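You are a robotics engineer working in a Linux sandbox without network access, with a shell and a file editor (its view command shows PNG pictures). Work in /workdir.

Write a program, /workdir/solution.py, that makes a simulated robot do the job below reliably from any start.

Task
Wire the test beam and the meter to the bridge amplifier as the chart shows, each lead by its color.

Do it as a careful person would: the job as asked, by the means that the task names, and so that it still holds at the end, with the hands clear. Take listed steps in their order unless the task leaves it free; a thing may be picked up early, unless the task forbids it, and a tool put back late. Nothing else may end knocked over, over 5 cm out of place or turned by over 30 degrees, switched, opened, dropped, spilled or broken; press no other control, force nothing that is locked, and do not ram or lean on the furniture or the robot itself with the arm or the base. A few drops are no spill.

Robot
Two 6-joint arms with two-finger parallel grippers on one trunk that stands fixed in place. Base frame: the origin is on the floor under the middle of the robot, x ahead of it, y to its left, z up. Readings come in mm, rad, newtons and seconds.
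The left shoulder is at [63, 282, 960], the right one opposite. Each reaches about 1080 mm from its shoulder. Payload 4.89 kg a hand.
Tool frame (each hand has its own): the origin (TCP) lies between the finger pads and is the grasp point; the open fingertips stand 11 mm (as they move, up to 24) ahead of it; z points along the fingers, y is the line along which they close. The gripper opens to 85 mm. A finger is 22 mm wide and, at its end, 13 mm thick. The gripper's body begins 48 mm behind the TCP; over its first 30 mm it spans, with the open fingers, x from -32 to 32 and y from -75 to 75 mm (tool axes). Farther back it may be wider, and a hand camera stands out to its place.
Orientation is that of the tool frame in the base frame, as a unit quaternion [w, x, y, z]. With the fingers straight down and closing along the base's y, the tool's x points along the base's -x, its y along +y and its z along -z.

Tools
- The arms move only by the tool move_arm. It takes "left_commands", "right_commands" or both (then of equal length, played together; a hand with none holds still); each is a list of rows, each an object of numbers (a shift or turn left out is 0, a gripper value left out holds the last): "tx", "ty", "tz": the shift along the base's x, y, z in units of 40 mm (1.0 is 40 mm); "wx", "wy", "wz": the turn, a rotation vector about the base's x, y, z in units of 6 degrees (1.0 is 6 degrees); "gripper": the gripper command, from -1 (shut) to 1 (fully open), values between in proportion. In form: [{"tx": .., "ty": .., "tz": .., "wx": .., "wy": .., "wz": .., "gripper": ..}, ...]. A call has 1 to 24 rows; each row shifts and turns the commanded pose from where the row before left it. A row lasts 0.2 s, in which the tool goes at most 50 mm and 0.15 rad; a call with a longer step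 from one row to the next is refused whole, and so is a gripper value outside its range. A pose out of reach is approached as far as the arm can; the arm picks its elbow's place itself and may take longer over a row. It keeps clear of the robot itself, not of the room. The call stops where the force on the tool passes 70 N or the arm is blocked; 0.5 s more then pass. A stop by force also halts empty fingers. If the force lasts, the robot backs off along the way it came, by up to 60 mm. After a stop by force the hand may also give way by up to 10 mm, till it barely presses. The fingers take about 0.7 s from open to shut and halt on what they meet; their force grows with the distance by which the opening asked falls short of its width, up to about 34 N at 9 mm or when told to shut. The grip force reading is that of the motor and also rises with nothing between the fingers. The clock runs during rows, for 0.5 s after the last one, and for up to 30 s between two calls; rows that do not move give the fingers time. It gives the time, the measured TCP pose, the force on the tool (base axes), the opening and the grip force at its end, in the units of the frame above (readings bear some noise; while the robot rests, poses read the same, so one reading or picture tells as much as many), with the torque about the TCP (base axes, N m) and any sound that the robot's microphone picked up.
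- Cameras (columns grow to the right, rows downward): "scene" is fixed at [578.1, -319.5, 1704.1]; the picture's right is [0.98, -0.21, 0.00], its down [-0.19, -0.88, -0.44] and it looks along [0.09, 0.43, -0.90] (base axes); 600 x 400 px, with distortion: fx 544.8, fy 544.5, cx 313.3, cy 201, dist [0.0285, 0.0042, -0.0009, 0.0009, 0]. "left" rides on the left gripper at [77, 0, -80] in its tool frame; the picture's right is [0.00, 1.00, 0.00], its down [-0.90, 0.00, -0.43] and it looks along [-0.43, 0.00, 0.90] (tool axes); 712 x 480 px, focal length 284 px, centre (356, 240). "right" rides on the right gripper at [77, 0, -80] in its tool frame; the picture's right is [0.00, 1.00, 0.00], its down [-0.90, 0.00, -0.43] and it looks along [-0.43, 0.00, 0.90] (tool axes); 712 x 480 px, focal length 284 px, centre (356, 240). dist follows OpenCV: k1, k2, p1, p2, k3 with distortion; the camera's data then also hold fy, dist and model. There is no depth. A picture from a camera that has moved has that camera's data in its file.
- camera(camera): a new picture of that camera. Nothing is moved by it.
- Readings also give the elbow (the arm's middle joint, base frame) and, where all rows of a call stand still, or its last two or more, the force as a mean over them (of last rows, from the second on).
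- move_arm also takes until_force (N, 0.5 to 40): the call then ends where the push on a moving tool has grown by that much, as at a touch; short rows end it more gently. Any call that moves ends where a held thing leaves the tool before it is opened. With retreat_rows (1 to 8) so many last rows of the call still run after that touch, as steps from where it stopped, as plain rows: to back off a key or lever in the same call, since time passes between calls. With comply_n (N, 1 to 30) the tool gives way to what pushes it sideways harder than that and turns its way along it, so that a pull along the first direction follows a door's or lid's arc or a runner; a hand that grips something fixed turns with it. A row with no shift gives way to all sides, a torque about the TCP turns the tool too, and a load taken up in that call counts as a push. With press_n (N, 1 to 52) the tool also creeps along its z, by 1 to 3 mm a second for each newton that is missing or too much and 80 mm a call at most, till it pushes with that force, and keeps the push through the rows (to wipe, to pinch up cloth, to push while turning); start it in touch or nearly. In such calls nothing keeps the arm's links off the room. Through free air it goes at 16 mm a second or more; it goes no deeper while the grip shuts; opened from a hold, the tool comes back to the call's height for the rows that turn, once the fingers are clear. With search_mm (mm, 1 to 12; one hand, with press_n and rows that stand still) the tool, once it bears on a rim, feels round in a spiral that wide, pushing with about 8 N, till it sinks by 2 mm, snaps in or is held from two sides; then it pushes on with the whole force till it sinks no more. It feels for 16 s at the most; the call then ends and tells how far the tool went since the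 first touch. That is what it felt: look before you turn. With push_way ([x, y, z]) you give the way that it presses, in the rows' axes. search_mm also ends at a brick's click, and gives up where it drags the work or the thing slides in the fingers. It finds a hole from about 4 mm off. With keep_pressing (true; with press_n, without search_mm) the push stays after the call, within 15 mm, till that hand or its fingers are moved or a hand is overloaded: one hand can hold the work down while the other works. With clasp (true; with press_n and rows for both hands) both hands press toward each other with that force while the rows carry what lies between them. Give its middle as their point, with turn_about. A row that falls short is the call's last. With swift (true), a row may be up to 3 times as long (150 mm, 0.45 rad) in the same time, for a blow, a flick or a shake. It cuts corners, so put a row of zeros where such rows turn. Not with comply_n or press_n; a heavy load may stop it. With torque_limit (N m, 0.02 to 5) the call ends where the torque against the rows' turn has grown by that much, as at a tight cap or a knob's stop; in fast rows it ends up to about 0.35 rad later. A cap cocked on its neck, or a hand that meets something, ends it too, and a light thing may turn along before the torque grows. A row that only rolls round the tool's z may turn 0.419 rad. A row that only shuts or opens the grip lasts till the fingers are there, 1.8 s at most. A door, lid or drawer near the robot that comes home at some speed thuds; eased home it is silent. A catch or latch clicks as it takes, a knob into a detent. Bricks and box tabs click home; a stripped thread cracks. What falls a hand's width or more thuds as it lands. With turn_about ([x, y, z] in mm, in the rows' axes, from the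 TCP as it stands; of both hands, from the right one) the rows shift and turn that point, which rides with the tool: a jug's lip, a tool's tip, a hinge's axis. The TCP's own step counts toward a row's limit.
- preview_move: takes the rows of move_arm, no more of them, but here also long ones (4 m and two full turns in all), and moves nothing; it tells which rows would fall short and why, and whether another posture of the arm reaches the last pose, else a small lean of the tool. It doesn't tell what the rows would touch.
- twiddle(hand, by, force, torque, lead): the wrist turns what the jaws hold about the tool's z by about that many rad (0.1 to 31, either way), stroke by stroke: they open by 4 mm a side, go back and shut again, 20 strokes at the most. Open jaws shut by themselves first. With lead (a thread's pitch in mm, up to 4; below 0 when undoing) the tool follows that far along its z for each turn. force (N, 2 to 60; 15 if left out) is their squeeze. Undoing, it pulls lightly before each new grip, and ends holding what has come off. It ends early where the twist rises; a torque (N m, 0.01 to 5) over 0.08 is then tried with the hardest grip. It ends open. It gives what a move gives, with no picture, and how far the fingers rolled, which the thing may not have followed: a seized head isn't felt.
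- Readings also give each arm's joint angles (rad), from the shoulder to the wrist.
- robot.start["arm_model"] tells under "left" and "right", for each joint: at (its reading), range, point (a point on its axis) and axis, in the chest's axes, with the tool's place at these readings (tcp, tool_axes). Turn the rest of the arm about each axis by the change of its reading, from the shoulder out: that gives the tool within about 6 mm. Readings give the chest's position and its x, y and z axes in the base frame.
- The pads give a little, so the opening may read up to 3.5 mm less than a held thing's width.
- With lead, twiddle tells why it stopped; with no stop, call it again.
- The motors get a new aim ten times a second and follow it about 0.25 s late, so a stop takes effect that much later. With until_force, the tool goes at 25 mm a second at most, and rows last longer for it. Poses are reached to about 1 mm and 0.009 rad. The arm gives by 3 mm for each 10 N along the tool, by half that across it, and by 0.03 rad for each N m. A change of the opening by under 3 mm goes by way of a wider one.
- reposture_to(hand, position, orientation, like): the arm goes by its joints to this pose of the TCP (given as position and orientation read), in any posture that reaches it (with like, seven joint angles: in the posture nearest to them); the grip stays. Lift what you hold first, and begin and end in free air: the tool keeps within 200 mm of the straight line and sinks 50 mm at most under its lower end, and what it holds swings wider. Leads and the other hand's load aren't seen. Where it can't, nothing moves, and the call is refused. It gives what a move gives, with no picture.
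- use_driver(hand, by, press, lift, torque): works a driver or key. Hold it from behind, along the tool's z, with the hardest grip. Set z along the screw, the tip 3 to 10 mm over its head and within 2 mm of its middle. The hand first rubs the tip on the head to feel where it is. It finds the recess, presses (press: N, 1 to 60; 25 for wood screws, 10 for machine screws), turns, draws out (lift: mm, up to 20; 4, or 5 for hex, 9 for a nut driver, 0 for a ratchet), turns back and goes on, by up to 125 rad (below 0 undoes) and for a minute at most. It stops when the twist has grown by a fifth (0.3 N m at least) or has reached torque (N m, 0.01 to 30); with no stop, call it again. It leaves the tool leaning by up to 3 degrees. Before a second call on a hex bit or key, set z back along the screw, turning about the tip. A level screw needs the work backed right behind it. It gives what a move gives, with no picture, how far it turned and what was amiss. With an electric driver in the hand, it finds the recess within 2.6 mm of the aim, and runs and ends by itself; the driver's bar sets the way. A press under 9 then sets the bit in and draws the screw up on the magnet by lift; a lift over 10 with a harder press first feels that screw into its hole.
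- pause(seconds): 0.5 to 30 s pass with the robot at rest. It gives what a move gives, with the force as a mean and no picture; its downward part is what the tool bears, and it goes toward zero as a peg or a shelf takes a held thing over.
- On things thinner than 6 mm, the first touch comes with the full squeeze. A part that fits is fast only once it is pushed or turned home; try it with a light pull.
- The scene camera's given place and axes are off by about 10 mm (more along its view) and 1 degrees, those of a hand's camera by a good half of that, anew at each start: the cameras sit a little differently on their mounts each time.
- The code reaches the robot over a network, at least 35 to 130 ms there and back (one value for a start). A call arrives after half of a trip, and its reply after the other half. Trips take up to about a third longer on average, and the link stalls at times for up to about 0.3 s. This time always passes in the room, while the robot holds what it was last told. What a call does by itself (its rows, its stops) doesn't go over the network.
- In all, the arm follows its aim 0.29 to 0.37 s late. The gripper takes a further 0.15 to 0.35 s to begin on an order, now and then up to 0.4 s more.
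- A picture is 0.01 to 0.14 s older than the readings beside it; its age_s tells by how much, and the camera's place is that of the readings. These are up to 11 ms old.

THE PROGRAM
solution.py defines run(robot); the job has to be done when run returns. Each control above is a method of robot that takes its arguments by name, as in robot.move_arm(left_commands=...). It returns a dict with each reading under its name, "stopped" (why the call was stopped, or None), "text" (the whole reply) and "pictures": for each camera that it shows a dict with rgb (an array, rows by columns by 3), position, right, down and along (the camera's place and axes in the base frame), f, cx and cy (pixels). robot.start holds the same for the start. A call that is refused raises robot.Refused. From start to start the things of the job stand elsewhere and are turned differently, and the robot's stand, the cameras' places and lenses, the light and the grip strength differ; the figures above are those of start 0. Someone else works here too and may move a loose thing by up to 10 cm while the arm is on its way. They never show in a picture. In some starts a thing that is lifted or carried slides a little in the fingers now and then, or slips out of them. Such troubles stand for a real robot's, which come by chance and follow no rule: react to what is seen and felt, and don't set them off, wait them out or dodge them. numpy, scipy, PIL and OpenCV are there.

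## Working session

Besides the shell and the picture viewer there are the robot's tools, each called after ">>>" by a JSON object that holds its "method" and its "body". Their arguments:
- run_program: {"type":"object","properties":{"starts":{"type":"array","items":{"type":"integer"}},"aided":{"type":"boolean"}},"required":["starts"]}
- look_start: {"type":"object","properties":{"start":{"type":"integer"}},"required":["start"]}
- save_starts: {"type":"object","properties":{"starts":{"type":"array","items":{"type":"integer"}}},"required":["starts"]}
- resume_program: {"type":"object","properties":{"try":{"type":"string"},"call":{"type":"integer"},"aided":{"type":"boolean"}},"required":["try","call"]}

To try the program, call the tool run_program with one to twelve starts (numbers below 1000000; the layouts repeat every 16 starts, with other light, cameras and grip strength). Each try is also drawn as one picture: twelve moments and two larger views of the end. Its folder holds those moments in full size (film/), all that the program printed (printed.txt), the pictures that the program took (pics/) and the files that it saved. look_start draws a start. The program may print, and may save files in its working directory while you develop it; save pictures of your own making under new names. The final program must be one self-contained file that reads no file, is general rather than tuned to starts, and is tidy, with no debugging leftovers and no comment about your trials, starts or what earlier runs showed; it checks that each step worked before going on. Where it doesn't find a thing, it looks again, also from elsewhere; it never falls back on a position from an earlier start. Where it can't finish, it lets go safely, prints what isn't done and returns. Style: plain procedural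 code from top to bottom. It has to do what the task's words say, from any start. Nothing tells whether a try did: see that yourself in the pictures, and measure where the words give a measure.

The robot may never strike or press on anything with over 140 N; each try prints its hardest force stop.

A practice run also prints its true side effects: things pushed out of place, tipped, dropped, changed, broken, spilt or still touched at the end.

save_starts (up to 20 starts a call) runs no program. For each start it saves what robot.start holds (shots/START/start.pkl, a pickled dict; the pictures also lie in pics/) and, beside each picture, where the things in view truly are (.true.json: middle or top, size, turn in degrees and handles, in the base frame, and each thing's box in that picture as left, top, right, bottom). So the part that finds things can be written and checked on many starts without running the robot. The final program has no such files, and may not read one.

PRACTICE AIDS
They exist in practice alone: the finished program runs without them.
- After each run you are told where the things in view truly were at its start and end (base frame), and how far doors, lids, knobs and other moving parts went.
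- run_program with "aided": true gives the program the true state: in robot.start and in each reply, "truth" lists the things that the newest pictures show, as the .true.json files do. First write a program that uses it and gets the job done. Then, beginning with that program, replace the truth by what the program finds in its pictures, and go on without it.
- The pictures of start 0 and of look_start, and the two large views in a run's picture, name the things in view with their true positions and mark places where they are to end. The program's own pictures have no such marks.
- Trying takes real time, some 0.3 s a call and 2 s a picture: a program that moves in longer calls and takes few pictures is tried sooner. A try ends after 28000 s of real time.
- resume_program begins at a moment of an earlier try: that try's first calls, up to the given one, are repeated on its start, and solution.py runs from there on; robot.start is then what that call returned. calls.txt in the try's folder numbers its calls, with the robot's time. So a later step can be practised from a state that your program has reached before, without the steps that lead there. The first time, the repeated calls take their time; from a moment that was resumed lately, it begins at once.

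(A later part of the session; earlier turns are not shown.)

```bash
cd /workdir && cat src/60_pick.py
```

```text
# ---------------------------------------------------------------- picking up

def look_at_bench():
    return add_color_maps(look())


def rise(height):
    """Go straight up till the hand is at least this high over the bench."""
    if state.aim[0][2] < state.table + height - 1.0:
        move(np.r_[state.aim[0][:2], state.table + height])


def hand_points(position, axes, opening):
    """Points all over the fingers, the knuckles and the gripper's body."""
    levels = np.array([(24.0, 11.0, 12.0), (0.0, 11.0, 15.0), (-20.0, 19.0, 27.0), (-47.0, 19.0, 52.0),
                       (-48.0, 32.0, 52.0), (-78.0, 37.0, 52.0)])
    levels = np.concatenate([np.linspace(low, high, 4) for low, high in zip(levels, levels[1:])])
    points = [(x * depth, y * (opening / 2 + width), z) for z, depth, width in levels
              for x in (-1, 0, 1) for y in np.linspace(-1, 1, 9)]
    return position + np.array(points + [CAMERA_PLACE + (25, y, 15) for y in (-30, 0, 30)]) @ axes.T


def hand_clearance(position, axes, opening):
    """How far the hand would be from the boxes and from the plugs that stick in them."""
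    points = hand_points(position, axes, opening)
    clearance = clearance_to_boxes(points).min()
    for job in state.jobs:
        if job.done:
            plug = job.socket - np.arange(0.0, 61.0, 5.0)[:, None] * job.inward
            above = points[:, None] + np.maximum(plug[0, 2] - points[:, None, 2:], 0.0) * UP
            clearance = min(clearance, np.linalg.norm(above - plug, axis=2).min() - RADIUS)
    return clearance


def is_possible(grasp):
    """Whether the arm reaches the grasp, with the hand clear of the boxes."""
    return (abs(wrap(grasp.azimuth - state.azimuth + 32.0)) < 135.0
            and min(spare_reach(grasp.position + lift * UP, grasp.axes) for lift in (0.0, 40.0)) > 6.0
            and hand_clearance(grasp.position, grasp.axes, grasp.opening) > 2.0)


def grasp_at(middle, axis, tilt, skew, opening):
    """The grasp on a thing that lies on the bench, with this tilt and turned by skew from its axis."""
    azimuth, slope = azimuth_of(axis) + skew, np.tan(np.radians(tilt))
    axes = hand_axes(azimuth, tilt)
    contact = (min(5.0 / slope, 2 * FINGER_HALF_WIDTH) - 5.0 * slope) / 2
    corner = np.r_[middle[:2], state.table + FINGER_LIFT] - contact * heading(azimuth)
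    return SimpleNamespace(position=corner - axes @ (FINGER_HALF_WIDTH, 0.0, FINGER_TIP), axes=axes,
                           azimuth=azimuth, tilt=tilt, opening=opening + 26.0 * abs(np.sin(np.radians(skew))),
                           fit_to_plug_in=tilt <= 24 and abs(skew) <= 15)


def under_fingers(room, grasp):
    """The clutter where the fingers would come down."""
    fingers = grasp.position + (FINGER_TIP - 4.0) * grasp.axes[:, 2]
    return clutter(room, fingers, heading(grasp.azimuth), 13.0 + grasp.tilt / 4, grasp.opening / 2 + FINGER_THICKNESS)


def barrel_grasp(middle, axis):
    """The handiest possible grasp on a plug that lies there, or None."""
    grasps = (grasp_at(middle - 3.0 * axis, axis, tilt, skew, 21.0) for tilt, skew in (
        (15, 0), (24, 0), (15, -15), (15, 15), (24, -15), (24, 15), (15, -30), (15, 30), (24, -30), (24, 30),
        (32, -30), (32, 30), (15, 180), (30, 180), (32, -45), (32, 45), (32, -60), (32, 60)))
    return next(filter(is_possible, grasps), None)


def cable_grasp(view, plug, others_on_top):
    """The best place to pinch the plug's cable, and how far behind the sleeve it is; or None."""
    cable = trace_cable(view, plug, 150.0)
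    room = obstacles(view, plug, cable)
    crossings = np.flatnonzero(sample(room.high, project(view, cable), 0.0) > 0.5)
    first_free = crossings[-1] + 3 if others_on_top and len(crossings) else 0
    best, least = None, 150.0
    for index in range(2, len(cable) - 2):
        if before_panels(cable[index]) > state.depth - 15.0:
            break
        axis = unit((cable[index - 2] - cable[index + 2]) * (1, 1, 0))
        grasps = (grasp_at(cable[index], axis, tilt, skew, 14.0) for tilt, skew in (
            (2, 0), (2, 180), (15, 0), (15, 180), (24, -30), (24, 30)))
        grasp = next(filter(is_possible, grasps), None)
        if grasp:
            cost = under_fingers(room, grasp) + index + grasp.tilt + 80.0 * (index < first_free)
            if cost < least:
                best, least = grasp, cost
                grasp.spot, grasp.way, grasp.trail = cable[index], axis, 5.0 * index
    note("pinch", least, best and (best.spot, best.azimuth, best.tilt, best.trail), first_free, len(cable))
    return best


def open_place(view, plug, trail, farthest):
    """A clear place for the plug, beyond the finished leads if the bench and its own lead's length allow."""
    ahead, across = heading(state.azimuth), heading(state.azimuth - 90.0)
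    room = obstacles(view, plug, trace_cable(view, plug))
    ties = [job.socket - (BARREL / 2 + SLEEVE_END) * job.inward for job in state.jobs
            if job.done and job.color == plug.color]
    places = []
    for distance in np.arange(min(farthest, CLEAR_OF_LEADS, state.depth - SLEEVE_END - trail + 35.0), 95.0, -15.0):
        for sideways in np.arange(-96.0, 97.0, 12.0):
            place = plug.middle + (before_panels(plug.middle) - distance) * ahead + sideways * across
            held_at = place - (SLEEVE_END + trail) * ahead
            if (np.linalg.norm(place - plug.middle) > 25.0
                    and all(np.linalg.norm(held_at - tie) < CABLE_LENGTH - trail - 35.0 for tie in ties)):
                cost = clutter(room, place, ahead, 30.0, 28.0) + 1.5 * abs(sideways) - 2.0 * distance
                places.append((cost, place))
    for _, place in sorted(places, key=lambda each: each[0]):
        if is_possible(grasp_at(place, ahead, 15, 0, 21.0)):
            return place
    return None


def look_down_on(place):
    """A picture from above this place, or from as near to it as is safe and within reach."""
    ahead, axes = heading(state.azimuth), hand_axes(state.azimuth, 0.0)
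    position = np.r_[place[:2], state.table + 225.0] - axes @ CAMERA_PLACE
    position = position + min(before_panels(position) + 20.0, 0.0) * ahead
    while spare_reach(position, axes) < 10.0:
        position = position - 10.0 * unit(position - shoulder_place()) * (1, 1, 0)
    rise(140.0)
    move(position, axes, opening=85.0)
    return look_at_bench()


def find_again(plug, back):
    """Look at the plug from this far behind it, and follow it if it lies elsewhere; gives a view and the plug."""
    for _ in range(3):
        view = look_down_on(plug.middle - back * heading(state.azimuth))
        near = loose_plugs(view, plug.color, plug.middle, 30.0)
        if not near:
            break
        last, plug = plug, min(near, key=lambda each: np.linalg.norm(each.middle - plug.middle))
        if np.linalg.norm(plug.middle - last.middle) < 12.0:
            return view, plug
    state.blanks.append(plug.middle)
    return view, None


def touch_down(lowest):
    """Sink till the hand bears on something; gives its height there, or None."""
    move(np.r_[state.aim[0][:2], lowest], step=2.0, until_force=3.0)
    for _ in range(4):
        if reading("wrist_force")[2] > 2.0:
            return reading("position")[2]
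        shift(-1.2 * UP)
    return None


def grip(grasp, thinnest, thickest):
    """Feel for the bench and shut the fingers just over it; tells whether they hold a thing of that width."""
    move(np.r_[grasp.position[:2], state.aim[0][2]], grasp.axes, opening=grasp.opening)
    if move(grasp.position + 25.0 * UP, step=20.0) and move(grasp.position + 5.0 * UP, step=4.0, until_force=4.0):
        touch = touch_down(grasp.position[2] - FINGER_LIFT - 1.5)
        note("touch", touch and touch + FINGER_LIFT - grasp.position[2])
        if touch is not None and touch + FINGER_LIFT < grasp.position[2] + 5.0:
            move(np.r_[grasp.position[:2], touch + FINGER_LIFT])
            if thinnest < set_fingers(0.0) < thickest:
                return True
            note("gap", reading("finger_gap"))
    release(grasp.opening)
    return False


def release(opening):
    """Open the fingers a little and lift them away."""
    set_fingers(opening)
    shift(30.0 * UP, step=10.0)
    rise(110.0)


def pick_up(plug, grasp):
    """Grip the plug by its barrel; gives its place in the tool frame, or None."""
    if not grip(grasp, 2 * RADIUS - 1.5, 2 * RADIUS + 1.5):
        return None
    position, axes = measured_pose()
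    ahead = heading(grasp.azimuth) * np.sign(heading(grasp.azimuth) @ plug.axis)
    return SimpleNamespace(color=plug.color, middle=(plug.middle - position) @ axes * (1, 0, 1),
                           axis=ahead @ axes * (1, 0, 1))


def draw_out(wide_view, plug, lead):
    """Pinch the plug's cable where it lies free and draw the plug into the open; tells whether it could.

    The lead's other plug may follow, and is not to come near the bench's edge.
    """
    farthest = before_panels(plug.middle) + state.depth - 45.0 - max(before_panels(each.middle) for each in lead)
    view, plug = find_again(plug, max(85.0, 150.0 - before_panels(plug.middle)))
    grasp = plug and cable_grasp(view, plug, not any(job.done and job.color == plug.color for job in state.jobs))
    place = open_place(wide_view, plug, grasp.trail, farthest) if grasp else None
    note("tug to", place)
    if place is None or not grip(grasp, 0.8, 7.2):
        return False
    note("pinched", reading("finger_gap"))
    swing = turn(np.radians(np.clip(wrap(state.azimuth - azimuth_of(grasp.way)), -60.0, 60.0)) * UP)
    goal = place - (SLEEVE_END + grasp.trail) * heading(state.azimuth) + swing @ (grasp.position - grasp.spot)
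    shift(15.0 * UP, step=5.0, until_force=4.0)
    done = move(np.r_[goal[:2], state.aim[0][2]], swing @ grasp.axes, step=5.0, until_force=4.0)
    note("tugged", done, goal[:2] - state.aim[0][:2], reading("finger_gap"), state.reply["stopped"])
    shift(-9.0 * UP, step=4.0, until_force=3.0)
    release(18.0)
    return True


def sits_well(held):
    """Whether the lifted plug shows where it is thought to be, neither slid nor tipped in the fingers."""
    view = look_at_bench()
    position, axes = view.hand
    guess = SimpleNamespace(color=held.color, middle=position + axes @ held.middle, axis=axes @ held.axis)
    way = unit(np.cross(axes[:, 1], guess.middle - camera_pose(view)[0]))
    plug = fit_plug(view, guess, (way, axes[:, 1]), axes[:, 1], (7.0, 1.5, 20.0), gripped=True)
    tip = np.degrees(np.arcsin(np.cross(plug.axis, guess.axis) @ axes[:, 1]))
    note("seen", (plug.middle - guess.middle) @ way * np.sign(way @ guess.axis), "side", (plug.middle - guess.middle) @ axes[:, 1], "tip", tip, "edges", plug.edges)
    return abs(tip + 1.5) < 7.0 and abs((plug.middle - guess.middle) @ way) < 3.0
```

```bash
cd /workdir && cat src/70_insert.py src/90_job.py dev_log.py build.py
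```

```text
# ---------------------------------------------------------------- plugging in

def pose_for(held, middle, axis, roll=0.0):
    """The hand's pose that brings the held plug's barrel to this place and direction."""
    side = turn(axis * np.radians(roll)) @ np.cross(UP, axis)
    in_tool = np.column_stack([held.axis, (0, 1, 0), np.cross(held.axis, (0, 1, 0))])
    axes = np.column_stack([axis, side, np.cross(axis, side)]) @ in_tool.T
    if axes[2, 2] > 0:
        axes = turn(axis * np.pi) @ axes
    return middle - axes @ held.middle, axes


def holding():
    return reading("finger_gap") > 2 * RADIUS - 2.0


def pin_depth(held, job):
    position, axes = measured_pose()
    return (position + axes @ (held.middle + (BARREL / 2 + PIN) * held.axis) - job.socket) @ job.inward


def push_in(held, job):
    """Push the pin ahead, giving way sideways; tells whether it snapped home."""
    for _ in range(16):
        force, depth = np.array(reading("wrist_force")), pin_depth(held, job)
        push, limit = -force @ job.inward, 8.0 if depth < 4.0 else 20.0
        if "snap" in state.heard:
            note("snap", depth, force)
            return True
        if push > limit or not holding() or depth > PIN + 3.0:
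            note("miss", depth, force)
            return False
        step = np.clip((limit + 3.0 - push) / 4.0, 1.0, 4.0) + max(-depth - 1.0, 0.0)
        sideways = (force + push * job.inward) / 8.0 * (depth > 2.0)
        shift(step * job.inward + sideways, step=3.0)
    return False


def plug_in(held, job):
    """Carry the held plug to its socket and push it home; tells whether it is seated."""
    seated = job.socket - BARREL / 2 * job.inward
    for roll in (0.0, -8.0, -15.0, -22.0):
        position, axes = pose_for(held, seated, job.inward, roll)
        if spare_reach(position, axes) > 20.0:
            break
    ready = position - (PIN + 5.0) * job.inward
    if not move(ready + 25.0 * UP - 5.0 * job.inward, axes, step=20.0):
        return False
    across = np.cross(job.inward, UP)
    for right, up in ((0, 0), (0, 1.5), (0, -1.5), (1.5, 0), (-1.5, 0)):
        move(ready + right * across + up * UP, step=10.0)
        if not holding():
            return False
        if push_in(held, job):
            note("home", (measured_pose()[0] - position), right, up)
            return True
        shift(-(max(pin_depth(held, job), 0.0) + 6.0) * job.inward, step=4.0)
    return False


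def let_go():
    """Take the load off the hand, open it a little and lift it away."""
    shift(np.array(reading("wrist_force")) / 5.0)
    set_fingers(23.0)
    shift(-50.0 * state.aim[1][:, 2], step=15.0)
    rise(110.0)


def lay_down(held, place):
    """Put the held plug on the bench, with its pin toward the panels, and let go of it."""
    position, axes = pose_for(held, np.r_[place[:2], state.table + RADIUS], heading(state.azimuth))
    rise(HOLE_HEIGHT + 45.0)
    if holding() and move(np.r_[position[:2], state.aim[0][2]], axes, step=20.0):
        move(position + 18.0 * UP, step=20.0)
        move(position - 3.0 * UP, step=2.0, until_force=3.0)
        shift(1.5 * UP)
    release(23.0)


# ---------------------------------------------------------------- the job

def make_jobs(wiring):
    """One job for each plug; wiring maps a color to its sockets, as (panel name, index)."""
    return [SimpleNamespace(color=color, panel=name, index=index, done=False,
                            socket=socket_places(state.panels[name])[index] + (HOLE_HEIGHT - DISC_HEIGHT) * UP,
                            inward=heading(state.panels[name].azimuth))
            for color, ends in wiring.items() for name, index in ends]


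def open_jobs(color):
    return [job for job in state.jobs if job.color == color and not job.done]


def overview(sideways=0.0, back=175.0, height=230.0):
    """A picture of the bench in front of the panels."""
    rise(130.0)
    move(state.middle - back * heading(state.azimuth) + sideways * heading(state.azimuth - 90.0) + height * UP,
         hand_axes(state.azimuth, 0.0), opening=85.0)
    return look_at_bench()


def find_plugs(view, color):
    """This lead's loose plugs, as far as they show; places where none was found before count less."""
    plugs = loose_plugs(view, color, state.middle - 130.0 * heading(state.azimuth), 430.0)
    for plug in plugs:
        plug.match -= 0.15 * sum(np.linalg.norm(plug.middle - blank) < 12.0 for blank in state.blanks)
        plug.line = lead_pixels(view, plug)
    return sorted((plug for plug in plugs if plug.match > 0.4), key=lambda plug: -plug.match)[:len(open_jobs(color))]


def search_plugs(color, view, plugs):
    """Look from other places till all loose plugs of the lead show; gives the best view and its plugs."""
    for place in ((-150.0, 130.0, 170.0), (150.0, 130.0, 170.0), (0.0, 230.0, 130.0), (0.0, 40.0, 200.0),
                  (-220.0, 220.0, 200.0), (220.0, 220.0, 200.0)):
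        if len(plugs) == len(open_jobs(color)):
            break
        other_view = overview(*place)
        found = find_plugs(other_view, color)
        if len(found) > len(plugs):
            view, plugs = other_view, found
    return view, plugs


def drawback(view, color, leads):
    """What speaks against working on this lead now; leads holds the loose plugs by color."""
    across = heading(state.azimuth - 90.0)
    others = [plug for plugs in leads.values() for plug in plugs if plug.color != color]
    on_top = {other.color for other in others for plug in leads[color] if lies_under(view, plug, other)}
    ends = [job.socket @ across for job in state.jobs if job.color == color]
    to_be_covered = [other for other in others if before_panels(other.middle) < CLEAR_OF_LEADS - 25.0
                     and min(ends) - 30.0 < other.middle @ across < max(ends) + 30.0]
    near_edge = len(open_jobs(color)) == 2 and any(before_panels(plug.middle) > state.depth - 45.0
                                                   for plug in leads[color])
    return (20.0 * len(on_top) + len(to_be_covered) + 4.5 * (len(ends) == 1) - 10.0 * near_edge
            - 6.0 * (len(open_jobs(color)) < len(ends)) - 3.0 * (state.steps[color] > 0)
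            + 4.0 * max(state.steps[color] - 6, 0))


def is_buried(view, plug):
    """Whether a finished lead hangs over the plug or its cable, or keeps the hand from it."""
    room = obstacles(view, plug, trace_cable(view, plug, 10.0))
    return sample(room.high, plug.line[:150], 0.0).max() > 0.7 or barrel_grasp(plug.middle, plug.axis) is None


def next_pair(jobs, plugs):
    """The job to do next on a lead and the plug for it: the ends don't cross, and the longer way comes first."""
    if len(plugs) == 1:
        return min(jobs, key=lambda job: np.linalg.norm(job.socket - plugs[0].middle)), plugs[0]
    to_right = np.cross(plugs[0].axis + plugs[1].axis + 0.5 * heading(state.azimuth), UP)
    plugs = sorted(plugs, key=lambda plug: plug.middle @ to_right)
    jobs = sorted(jobs, key=lambda job: job.socket @ heading(state.azimuth - 90.0))
    return max(zip(jobs, plugs, plugs[::-1]), key=lambda pair: np.linalg.norm(pair[0].socket - pair[2].middle))[:2]


def do_job(job, wide_view, plug, fussy):
    """Try to bring the plug to the job's socket; tells how far that went."""
    view, plug = find_again(plug, 15.0)
    if plug is None:
        return "not found"
    grasp = barrel_grasp(plug.middle, plug.axis)
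    room = obstacles(view, plug, trace_cable(view, plug, 50.0))
    mess = grasp and under_fingers(room, grasp) + clutter(room, plug.middle + 24.0 * plug.axis, plug.axis, 9.0, 7.0)
    note("grasp", plug.middle, azimuth_of(plug.axis), plug.match, grasp and (grasp.tilt, grasp.azimuth), "mess", mess)
    if grasp is None or (fussy and mess > 30.0):
        return "hemmed in"
    held = pick_up(plug, grasp)
    if held is None:
        state.blanks.append(plug.middle)
        return "hemmed in"
    rise(HOLE_HEIGHT + 45.0)
    if holding() and grasp.fit_to_plug_in and (sits_well(held) or state.steps[job.color] > 6) and plug_in(held, job):
        let_go()
        return "seated"
    place = open_place(wide_view, plug, 30.0, CLEAR_OF_LEADS - 15.0)
    lay_down(held, plug.middle if place is None else place)
    return "put down"


def advance(color, view, plugs):
    """One step on a lead: draw a plug out from under the others, or bring one to its socket."""
    jobs = open_jobs(color)
    view, plugs = search_plugs(color, view, plugs)
    note("lead", color, [(plug.middle[:2], azimuth_of(plug.axis), plug.match) for plug in plugs])
    if not plugs:
        state.steps[color] += 3
        return
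    if len(jobs) == 2 and state.steps[color] <= 3:
        for plug in plugs:
            if is_buried(view, plug) and draw_out(view, plug, plugs):
                return
    job, plug = next_pair(jobs, plugs)
    outcome = do_job(job, view, plug, fussy=state.steps[color] % 3 != 0)
    if outcome == "hemmed in" and not draw_out(view, plug, plugs):
        outcome = do_job(job, view, plug, fussy=False)
    note("outcome", color, job.panel, outcome)
    job.done = outcome == "seated"


def wire_leads():
    """Look at the bench, take the most promising step, and so on till all is done or tried enough."""
    while colors := [color for color in state.steps if open_jobs(color) and state.steps[color] < MOST_STEPS]:
        view = overview()
        leads = {color: find_plugs(view, color) for color in colors}
        costs = [drawback(view, color, leads) for color in colors]
        color = colors[np.argmin(costs)]
        note("leads", colors, costs)
        state.steps[color] += 1
        advance(color, view, leads[color])


def run(robot):
    state.robot, state.reply = robot, robot.start
    state.aim, state.aim_count = measured_pose(), 4
    park_left_hand()
    if not survey():
        print("Not done: the sockets were not found.")
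        return
    state.middle = np.mean([panel.middle for panel in state.panels.values()], axis=0)
    state.azimuth = np.mean([panel.azimuth for panel in state.panels.values()])
    wiring = read_chart()
    if not wiring:
        print("Not done: the chart could not be read.")
        return
    state.jobs, state.blanks, state.steps = make_jobs(wiring), [], dict.fromkeys(wiring, 0)
    state.depth = bench_depth(overview())
    note("wiring", wiring, "depth", state.depth)
    wire_leads()
    for panel in state.panels.values():
        look_down_on(panel.middle - 70.0 * heading(state.azimuth))
    overview()
    print("Not done:", [(job.color, job.panel) for job in state.jobs if not job.done])


# ---- development only
import pickle as _pk
_LOG=[]; _VIEWS=[]
def _fmt(x):
    if isinstance(x,(float,np.floating)): return '%.2f'%x if abs(x)<10 else '%.1f'%x
    if isinstance(x,np.ndarray): return '['+' '.join(_fmt(float(y)) for y in x.ravel())+']'
    if isinstance(x,(tuple,list)): return '('+' '.join(_fmt(y) for y in x)+')'
    return str(x)
def note(*a):
    with open('log.txt','a') as f: print('c%d t%.0f v%d'%(state.robot.n,state.reply['clock'],len(_VIEWS)-1),*[_fmt(x) for x in a],file=f)
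class _Proxy:
    def __init__(s,r): s.r=r; s.n=0; s.start=r.start; s.Refused=r.Refused; s.last=None
    def __getattr__(s,k):
        f=getattr(s.r,k)
        def g(*a,**kw):
            out=f(*a,**kw)
            if k!='preview_move': s.n+=1
            if k=='camera': s.last=out
            elif k=='move_arm':
                F=np.linalg.norm(out['right_wrist_force']); h=[l for l in out['text'].splitlines() if l.startswith('heard')]
                if (out['stopped'] and 'until_force' not in kw) or F>30 or (h and 'snap' not in h[0]): open('log.txt','a').write('c%d !! stop %s %s %s\n'%(s.n,out['stopped'],out['right_wrist_force'],h))
                _LOG.append((s.n,out['clock'],out['right_position'],out['right_wrist_force'],out['right_finger_gap'],out['stopped']))
            return out
        return g
_look=look
def look():
    v=_look(); r=state.robot.last
    _VIEWS.append(dict(pic=r['pictures']['right'],hand=v.hand,gap=v.gap,truth=r.get('truth'),n=state.robot.n,done=[j.done for j in getattr(state,'jobs',[])]))
    return v
_run=run
def run(robot):
    try: _run(_Proxy(robot))
    finally:
        _pk.dump(dict(data=_VIEWS,log=_LOG,mount=state.mount,panels={k:vars(v) for k,v in state.panels.items()},table=state.table,jobs=[vars(j) for j in getattr(state,'jobs',[])],arm=dict((k,robot.start[k]) for k in ('arm_model','chest position'))),open('data.pkl','wb'))
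import glob,sys
parts=sorted(glob.glob('/workdir/src/[0-9]*.py'))
txt=''.join(open(p).read() for p in parts).rstrip('\n')+'\n'
open('/workdir/core.py','w').write(txt)
if len(sys.argv)>1:
    open('/workdir/solution.py','w').write(txt+(open(sys.argv[1]).read() if sys.argv[1]!='final' else ''))
```

```bash
cd /workdir && cat src/40_sockets.py src/45_survey.py src/47_chart.py; cat off.py vo.py
```

```text
# ---------------------------------------------------------------- sockets

def socket_places(panel):
    """A panel's sockets, from left to right as one faces it."""
    steps = (np.arange(panel.count) - (panel.count - 1) / 2) * SOCKET_PITCH
    return panel.middle + steps[:, None] * heading(panel.azimuth - 90.0)


def spot_panels(view):
    """Rough panels: even rows of dark discs, four on blue and five on a pale ground."""
    place, axes = camera_pose(view)
    ahead = heading(azimuth_of(axes[:, 2]))
    across, height = np.cross(ahead, UP), BENCH_HEIGHT + DISC_HEIGHT
    grid = plane_points(np.r_[place[:2], height], across, ahead,
                        np.arange(-480, 480, 1.5), np.arange(150, 750, 2.0))
    light = np.log(blur(view.rgb.max(2), 0.5) + 5)
    spokes = [np.cos(a) * across + np.sin(a) * UP for a in np.radians(np.arange(0, 360, 30))]
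    inner = np.array([sample(light, project(view, grid + 5.0 * spoke)) for spoke in spokes])
    outer = np.array([sample(light, project(view, grid + 10.5 * spoke)) for spoke in spokes])
    score = np.nan_to_num(outer.mean(0) - inner.mean(0) - 1.5 * outer.std(0) - inner.std(0), nan=-1)
    rows, columns = (index[:80] for index in peaks(score, 9, 0.03))
    spots, scores = grid[rows, columns], score[rows, columns]
    ground = np.log(sample(view.rgb + 5, project(view, spots - 14.0 * UP), 5.0))
    is_blue = ground[:, 2] - ground[:, 0] > 0.45
    panels = {}
    for name, count in SOCKET_COUNT.items():
        own = is_blue == (name == "beam")
        points, weights, best = spots[own], scores[own], 0.0
        for first in points:
            for last in points:
                scale = SOCKET_PITCH * (count - 1) / max(np.linalg.norm(last - first), 1.0)
                if not 0.8 < scale < 1.25 or unit(last - first) @ across < 0.7:
                    continue
                misses = np.linalg.norm(np.linspace(first, last, count)[:, None] - points, axis=2)
                total = weights[misses.argmin(1)].sum()
                if misses.min(1).max() < 4.5 and total > best:
                    best = total
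                    panels[name] = SimpleNamespace(
                        count=count, middle=place + ((first + last) / 2 - place) * scale,
                        azimuth=azimuth_of(last - first) + 90.0)
    return panels


def find_socket(view, guess, azimuth, leeway):
    """The pixel of the socket within this leeway of the guess, or None."""
    step, across = 0.25, heading(azimuth - 90.0)
    ticks = np.arange(-10.0, 10.1, step)
    radius = np.hypot(*np.meshgrid(ticks, ticks))
    model = blur((radius > 7.5) + 0.7 * ((radius > 2.3) & (radius < 3.1)), 0.7 / step)
    ticks = np.arange(-10.0 - leeway, 10.1 + leeway, step)
    patch = sample(view.rgb.max(2), project(view, plane_points(guess, across, UP, ticks, ticks)))
    if np.isnan(patch).any():
        return None
    match = cv2.matchTemplate(patch, model, cv2.TM_CCOEFF_NORMED)
    _, quality, _, (column, row) = cv2.minMaxLoc(match)
    if quality < 0.8 or not (0 < row < len(match) - 1 and 0 < column < len(match) - 1):
        return None
    offset = []
    for index, (low, top, high) in ((column, match[row, column - 1:column + 2]),
                                    (row, match[row - 1:row + 2, column])):
        offset.append((index + 0.5 * (low - high) / (low - 2 * top + high)) * step - leeway)
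    return project(view, guess + offset[0] * across + offset[1] * UP)


def sight_sockets(view, leeway):
    """(view, panel name, index, pixel) of each socket that shows plainly."""
    sightings, place = [], camera_pose(view)[0]
    for name, panel in state.panels.items():
        for index, socket in enumerate(socket_places(panel)):
            if unit(socket - place) @ heading(panel.azimuth) > 0.5:
                pixel = find_socket(view, socket, panel.azimuth, leeway)
                if pixel is not None:
                    sightings.append((view, name, index, pixel))
    return sightings


def calibrate(sightings):
    """Fit the camera's mount and both panels to the sightings; gives each sighting's miss."""
    def unpack(values):
        return {name: SimpleNamespace(count=SOCKET_COUNT[name], middle=own[:3], azimuth=own[3])
                for name, own in zip(SOCKET_COUNT, values[6:].reshape(2, 4))}

    def misses(values):
        sockets = {name: socket_places(panel) for name, panel in unpack(values).items()}
        errors = [project(view, sockets[name][index], values[:6]) - pixel
                  for view, name, index, pixel in sightings]
        return np.r_[np.ravel(errors), values[:3] / 20.0, values[3:6] / 0.04,
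                     (values - first)[6:] / 200.0]

    first = np.concatenate([state.mount] + [np.r_[state.panels[name].middle, state.panels[name].azimuth]
                                            for name in SOCKET_COUNT])
    fit = least_squares(misses, first, loss="soft_l1", f_scale=0.3, x_scale="jac")
    state.mount, state.panels = fit.x[:6], unpack(fit.x)
    state.table = np.mean([panel.middle[2] for panel in state.panels.values()]) - DISC_HEIGHT
    return np.linalg.norm(fit.fun[:2 * len(sightings)].reshape(-1, 2), axis=1)


def aim_camera(target, azimuth, tilt, distance, roll=0.0):
    """The hand's pose that shows the target at this distance, clear of the fingers."""
    axes = hand_axes(azimuth, tilt, roll)
    return target - axes @ (CAMERA_PLACE + distance * CLEAR_SIGHT), axes


def survey():
    """Find both panels, then calibrate the camera on their sockets from several sides."""
    state.mount, state.panels = np.zeros(6), {}
    for x, y, z in ((620, -210, 1010), (620, -130, 960), (500, -260, 960), (740, -260, 960),
                    (620, -340, 1010), (620, -40, 1060)):
        move(np.array([x, y, z], float), hand_axes(90, 30), opening=85.0)
        view = look()
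        state.panels.update(spot_panels(view))
        if len(state.panels) == 2:
            break
    else:
        return False
    beam, amplifier = state.panels["beam"], state.panels["amplifier"]
    between = (socket_places(beam)[-1] + socket_places(amplifier)[0]) / 2
    views, sightings = [], []
    for target, slew, tilt, distance, roll in (
            (between, 0, 45, 260, 0), (amplifier.middle, -35, 40, 190, 0),
            (amplifier.middle, 0, 55, 170, 25), (amplifier.middle, 30, 35, 190, 0),
            (beam.middle, 35, 40, 190, 0), (beam.middle, 0, 55, 170, -25),
            (beam.middle, -30, 35, 190, 0), (between - 60 * heading(beam.azimuth), 0, 15, 190, 0)):
        move(*aim_camera(target, beam.azimuth + slew, tilt, distance, roll))
        views.append(look())
        sightings += sight_sockets(views[-1], 10.0)
        if sightings:
            calibrate(sightings)
    sightings = [each for view in views for each in sight_sockets(view, 3.0)]
    misses = calibrate(sightings)
    print(f"{len(sightings)} sockets sighted, median miss {np.median(misses):.2f} px")
    return len(sightings) >= 20 and np.median(misses) < 0.6



# ---------------------------------------------------------------- the chart

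def find_bars(rgb, thickness):
    """The left and right end of each long line under this thickness that lies about level in the picture."""
    dark = -np.log(blur(rgb.min(2), 0.6) + 5)
    ridge = cv2.morphologyEx(dark, cv2.MORPH_TOPHAT, np.ones((thickness, 1), np.uint8))
    crest = (ridge > 0.25) & (ridge > 0.6 * cv2.dilate(ridge, np.ones((5, 1), np.uint8)))
    lines = cv2.morphologyEx(np.uint8(crest), cv2.MORPH_OPEN, np.ones((1, 15), np.uint8))
    _, labels, boxes, _ = cv2.connectedComponentsWithStats(lines)
    bars = []
    for label, (left, _, width, _, area) in enumerate(boxes):
        if 60 < width < 300 and area < 9 * width:
            rows, columns = np.nonzero(labels == label)
            line = np.poly1d(np.polyfit(columns, rows, 1))
            bars.append([(column, line(column)) for column in (left - 0.5, left + width - 0.5)])
    return bars


def find_chart(rgb):
    """The homography from (share of a bar's length, row number) to pixels, or None."""
    bars = np.array(sorted(find_bars(rgb, 9) + find_bars(rgb, 13), key=lambda bar: bar[0][1] + bar[1][1]))
    count = len(COLORS)
    table = np.float32([(end, row) for row in range(count) for end in (0, 1)])
    best, least = None, 2.5
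    for top, bottom in combinations(bars, 2):
        length = np.linalg.norm(top[1] - top[0])
        if 0.4 * length < np.linalg.norm(bottom.mean(0) - top.mean(0)) < 1.2 * length:
            chosen = [np.linalg.norm(bars - guess, axis=2).sum(1).argmin() for guess in np.linspace(top, bottom, count)]
            ends = np.float32(bars[chosen].reshape(-1, 2))
            mapping = cv2.findHomography(table, ends)[0] if len(set(chosen)) == count else None
            if mapping is not None:
                miss = np.linalg.norm(cv2.perspectiveTransform(table[None], mapping)[0] - ends, axis=1).mean()
                if miss < least:
                    best, least = mapping, miss
    return best


def chart_patch(rgb, mapping, alongs, rows):
    return sample(rgb, cv2.perspectiveTransform(np.float32(np.dstack(np.meshgrid(alongs, rows))), mapping), 0.0)


def lettering(patch):
    """The word on a label, light on dark or dark on light, cut out and brought to one size; and its width."""
    gray = patch[..., :2].mean(2)
    low, ground, high = np.percentile(gray[8:-8, 8:-8], (2, 50, 98))
    ink = (gray - ground) / (max(high - ground, low - ground, key=abs) + 1e-6)
    ink = np.clip(ink - np.percentile(ink, 20, axis=1, keepdims=True).clip(0.0), 0.0, 1.0)
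    _, labels = cv2.connectedComponents(np.uint8(ink > 0.45))
    cut_off = np.r_[0, labels[:, 0], labels[:, -1]]
    rows, columns = np.nonzero(np.isin(labels, np.setdiff1d(labels[15:-12], cut_off)))
    if len(rows) == 0:
        return np.zeros(24 * 48), 1.0
    word = ink[rows.min():rows.max() + 1, columns.min():columns.max() + 1]
    scaled = blur(cv2.resize(word, (48, 24), interpolation=cv2.INTER_AREA), 1.0).ravel()
    return unit(scaled - scaled.mean() + 1e-6), word.shape[1] / word.shape[0]


def socket_labels(view, panel):
    """The words over a panel's sockets."""
    grids = [plane_points(socket, heading(panel.azimuth - 90.0), UP, np.arange(-19.0, 19.0, 0.25),
                          np.arange(25.5, 10.0, -0.25)) for socket in socket_places(panel)]
    return [lettering(sample(view.rgb, project(view, grid), 0.0)) for grid in grids]


def pair_up(scores, least):
    """Each row's column, if every pair scores at least that and is the best of its column; else None."""
    rows, columns = linear_sum_assignment(-scores)
    note("pairs", scores[rows, columns], (scores[rows, columns] - np.sort(scores, axis=0)[-2][columns]))
    if scores[rows, columns].min() < least or np.any(scores.argmax(0)[columns] != rows):
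        return None
    return dict(zip(rows.tolist(), columns.tolist()))


def decode_chart(view, labels):
    """For each color, the sockets at its bar's ends as (panel name, index); None if that isn't plain."""
    rgb = np.ascontiguousarray(view.rgb[::-1, ::-1])
    mapping = find_chart(rgb)
    if mapping is None:
        return None
    rows, middle = range(len(COLORS)), np.linspace(0.2, 0.8, 30)
    ratios = np.array([np.median(chart_patch(rgb, mapping, middle, [row])[0], axis=0)
                       / np.median(chart_patch(rgb, mapping, middle, [row + 0.25])[0] + 1, axis=0) for row in rows])
    tints = ratios / (ratios.mean(1, keepdims=True) + 0.05)
    tints -= tints.mean(1, keepdims=True)
    typical = np.array([TINTS.get(color, (0.0, 0.0, 0.0)) for color in COLORS])
    colors = pair_up(-np.linalg.norm(tints[:, None] - typical, axis=2), -0.9)
    if colors is None:
        return None
    wiring = {COLORS[colors[row]]: [] for row in rows}
    for name, alongs in (("beam", np.linspace(-0.48, 0.0, 150)), ("amplifier", np.linspace(1.0, 1.52, 162))):
        words = [lettering(chart_patch(rgb, mapping, alongs, row + np.linspace(-0.52, 0.26, 50))) for row in rows]
        sockets = pair_up(np.array([[word @ label - 0.3 * abs(np.log(width / label_width))
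                                     for label, label_width in labels[name]] for word, width in words]), 0.5)
        if sockets is None:
            return None
        for row, index in sockets.items():
            wiring[COLORS[colors[row]]].append((name, index))
    return wiring


def read_chart():
    """Match the words on the chart with those on the panels, from as many places as it takes."""
    ahead, across = heading(state.azimuth), heading(state.azimuth - 90.0)
    for sideways, height, distance in ((50.0, 200.0, 160.0), (0.0, 170.0, 140.0), (110.0, 220.0, 190.0),
                                       (-70.0, 200.0, 170.0), (170.0, 190.0, 150.0), (50.0, 260.0, 180.0)):
        labels = {}
        for name, panel in state.panels.items():
            move(*aim_camera(panel.middle + 35.0 * UP, panel.azimuth, 55.0, distance))
            labels[name] = socket_labels(look(), panel)
        move(state.middle + sideways * across - 50.0 * ahead + height * UP, hand_axes(state.azimuth, 55.0))
        wiring = decode_chart(look(), labels)
        if wiring:
            return wiring
    return None
import glob,json,cv2,pickle,numpy as np
import core
from core import *
def load(path):
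    p=json.load(open(path[:-4]+'.json')); p['rgb']=cv2.imread(path)[...,::-1].copy(); return make_view(p,None,85.)
def views(run): return [load(f) for f in sorted(glob.glob(run+'/pics/*_right.png'))[1:]]
def setup(run):
    d=pickle.load(open(run+'/data.pkl','rb')); state.mount=d['mount']; state.table=d['table']; state.panels={k:SimpleNamespace(**v) for k,v in d['panels'].items()}; state.middle=np.mean([p.middle for p in state.panels.values()],0); state.azimuth=np.mean([p.azimuth for p in state.panels.values()]); state.depth=330.; return d
def save(name,rgb,scale=1,g=.7):
    im=(255*(np.clip(np.nan_to_num(rgb),0,255)/255.)**g).astype(np.uint8)
    if im.ndim==3: im=im[...,::-1]
    cv2.imwrite('v/'+name+'.png',cv2.resize(im,None,fx=scale,fy=scale,interpolation=cv2.INTER_CUBIC))
def jobs_at(d,i):
    state.jobs=[SimpleNamespace(**j) for j in d.get('jobs',[])]
    for j,k in zip(state.jobs,d['data'][i].get('done',[])): j.done=k
    state.blanks=[]; state.depth=268.
    if 'arm' in d: state.robot=SimpleNamespace(start=d['arm'])
state.jobs=[]
# vo.py run cols scale idx... : overview pictures, upright, cropped
from off import *
from mont import mont
import sys
d=setup(glob.glob('runs/'+sys.argv[1])[0]); ims=[]
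for a in sys.argv[4:]:
    im=d['data'][int(a)]['pic']['rgb'][0:330,40:672,::-1][::-1,::-1]
    im=cv2.resize((255*(im/255.)**.75).astype(np.uint8),None,fx=float(sys.argv[3]),fy=float(sys.argv[3]),interpolation=cv2.INTER_CUBIC); cv2.putText(im,a,(5,22),0,.8,(0,255,255),2); ims.append(im)
mont(ims,'v/m.png',int(sys.argv[2]))
```

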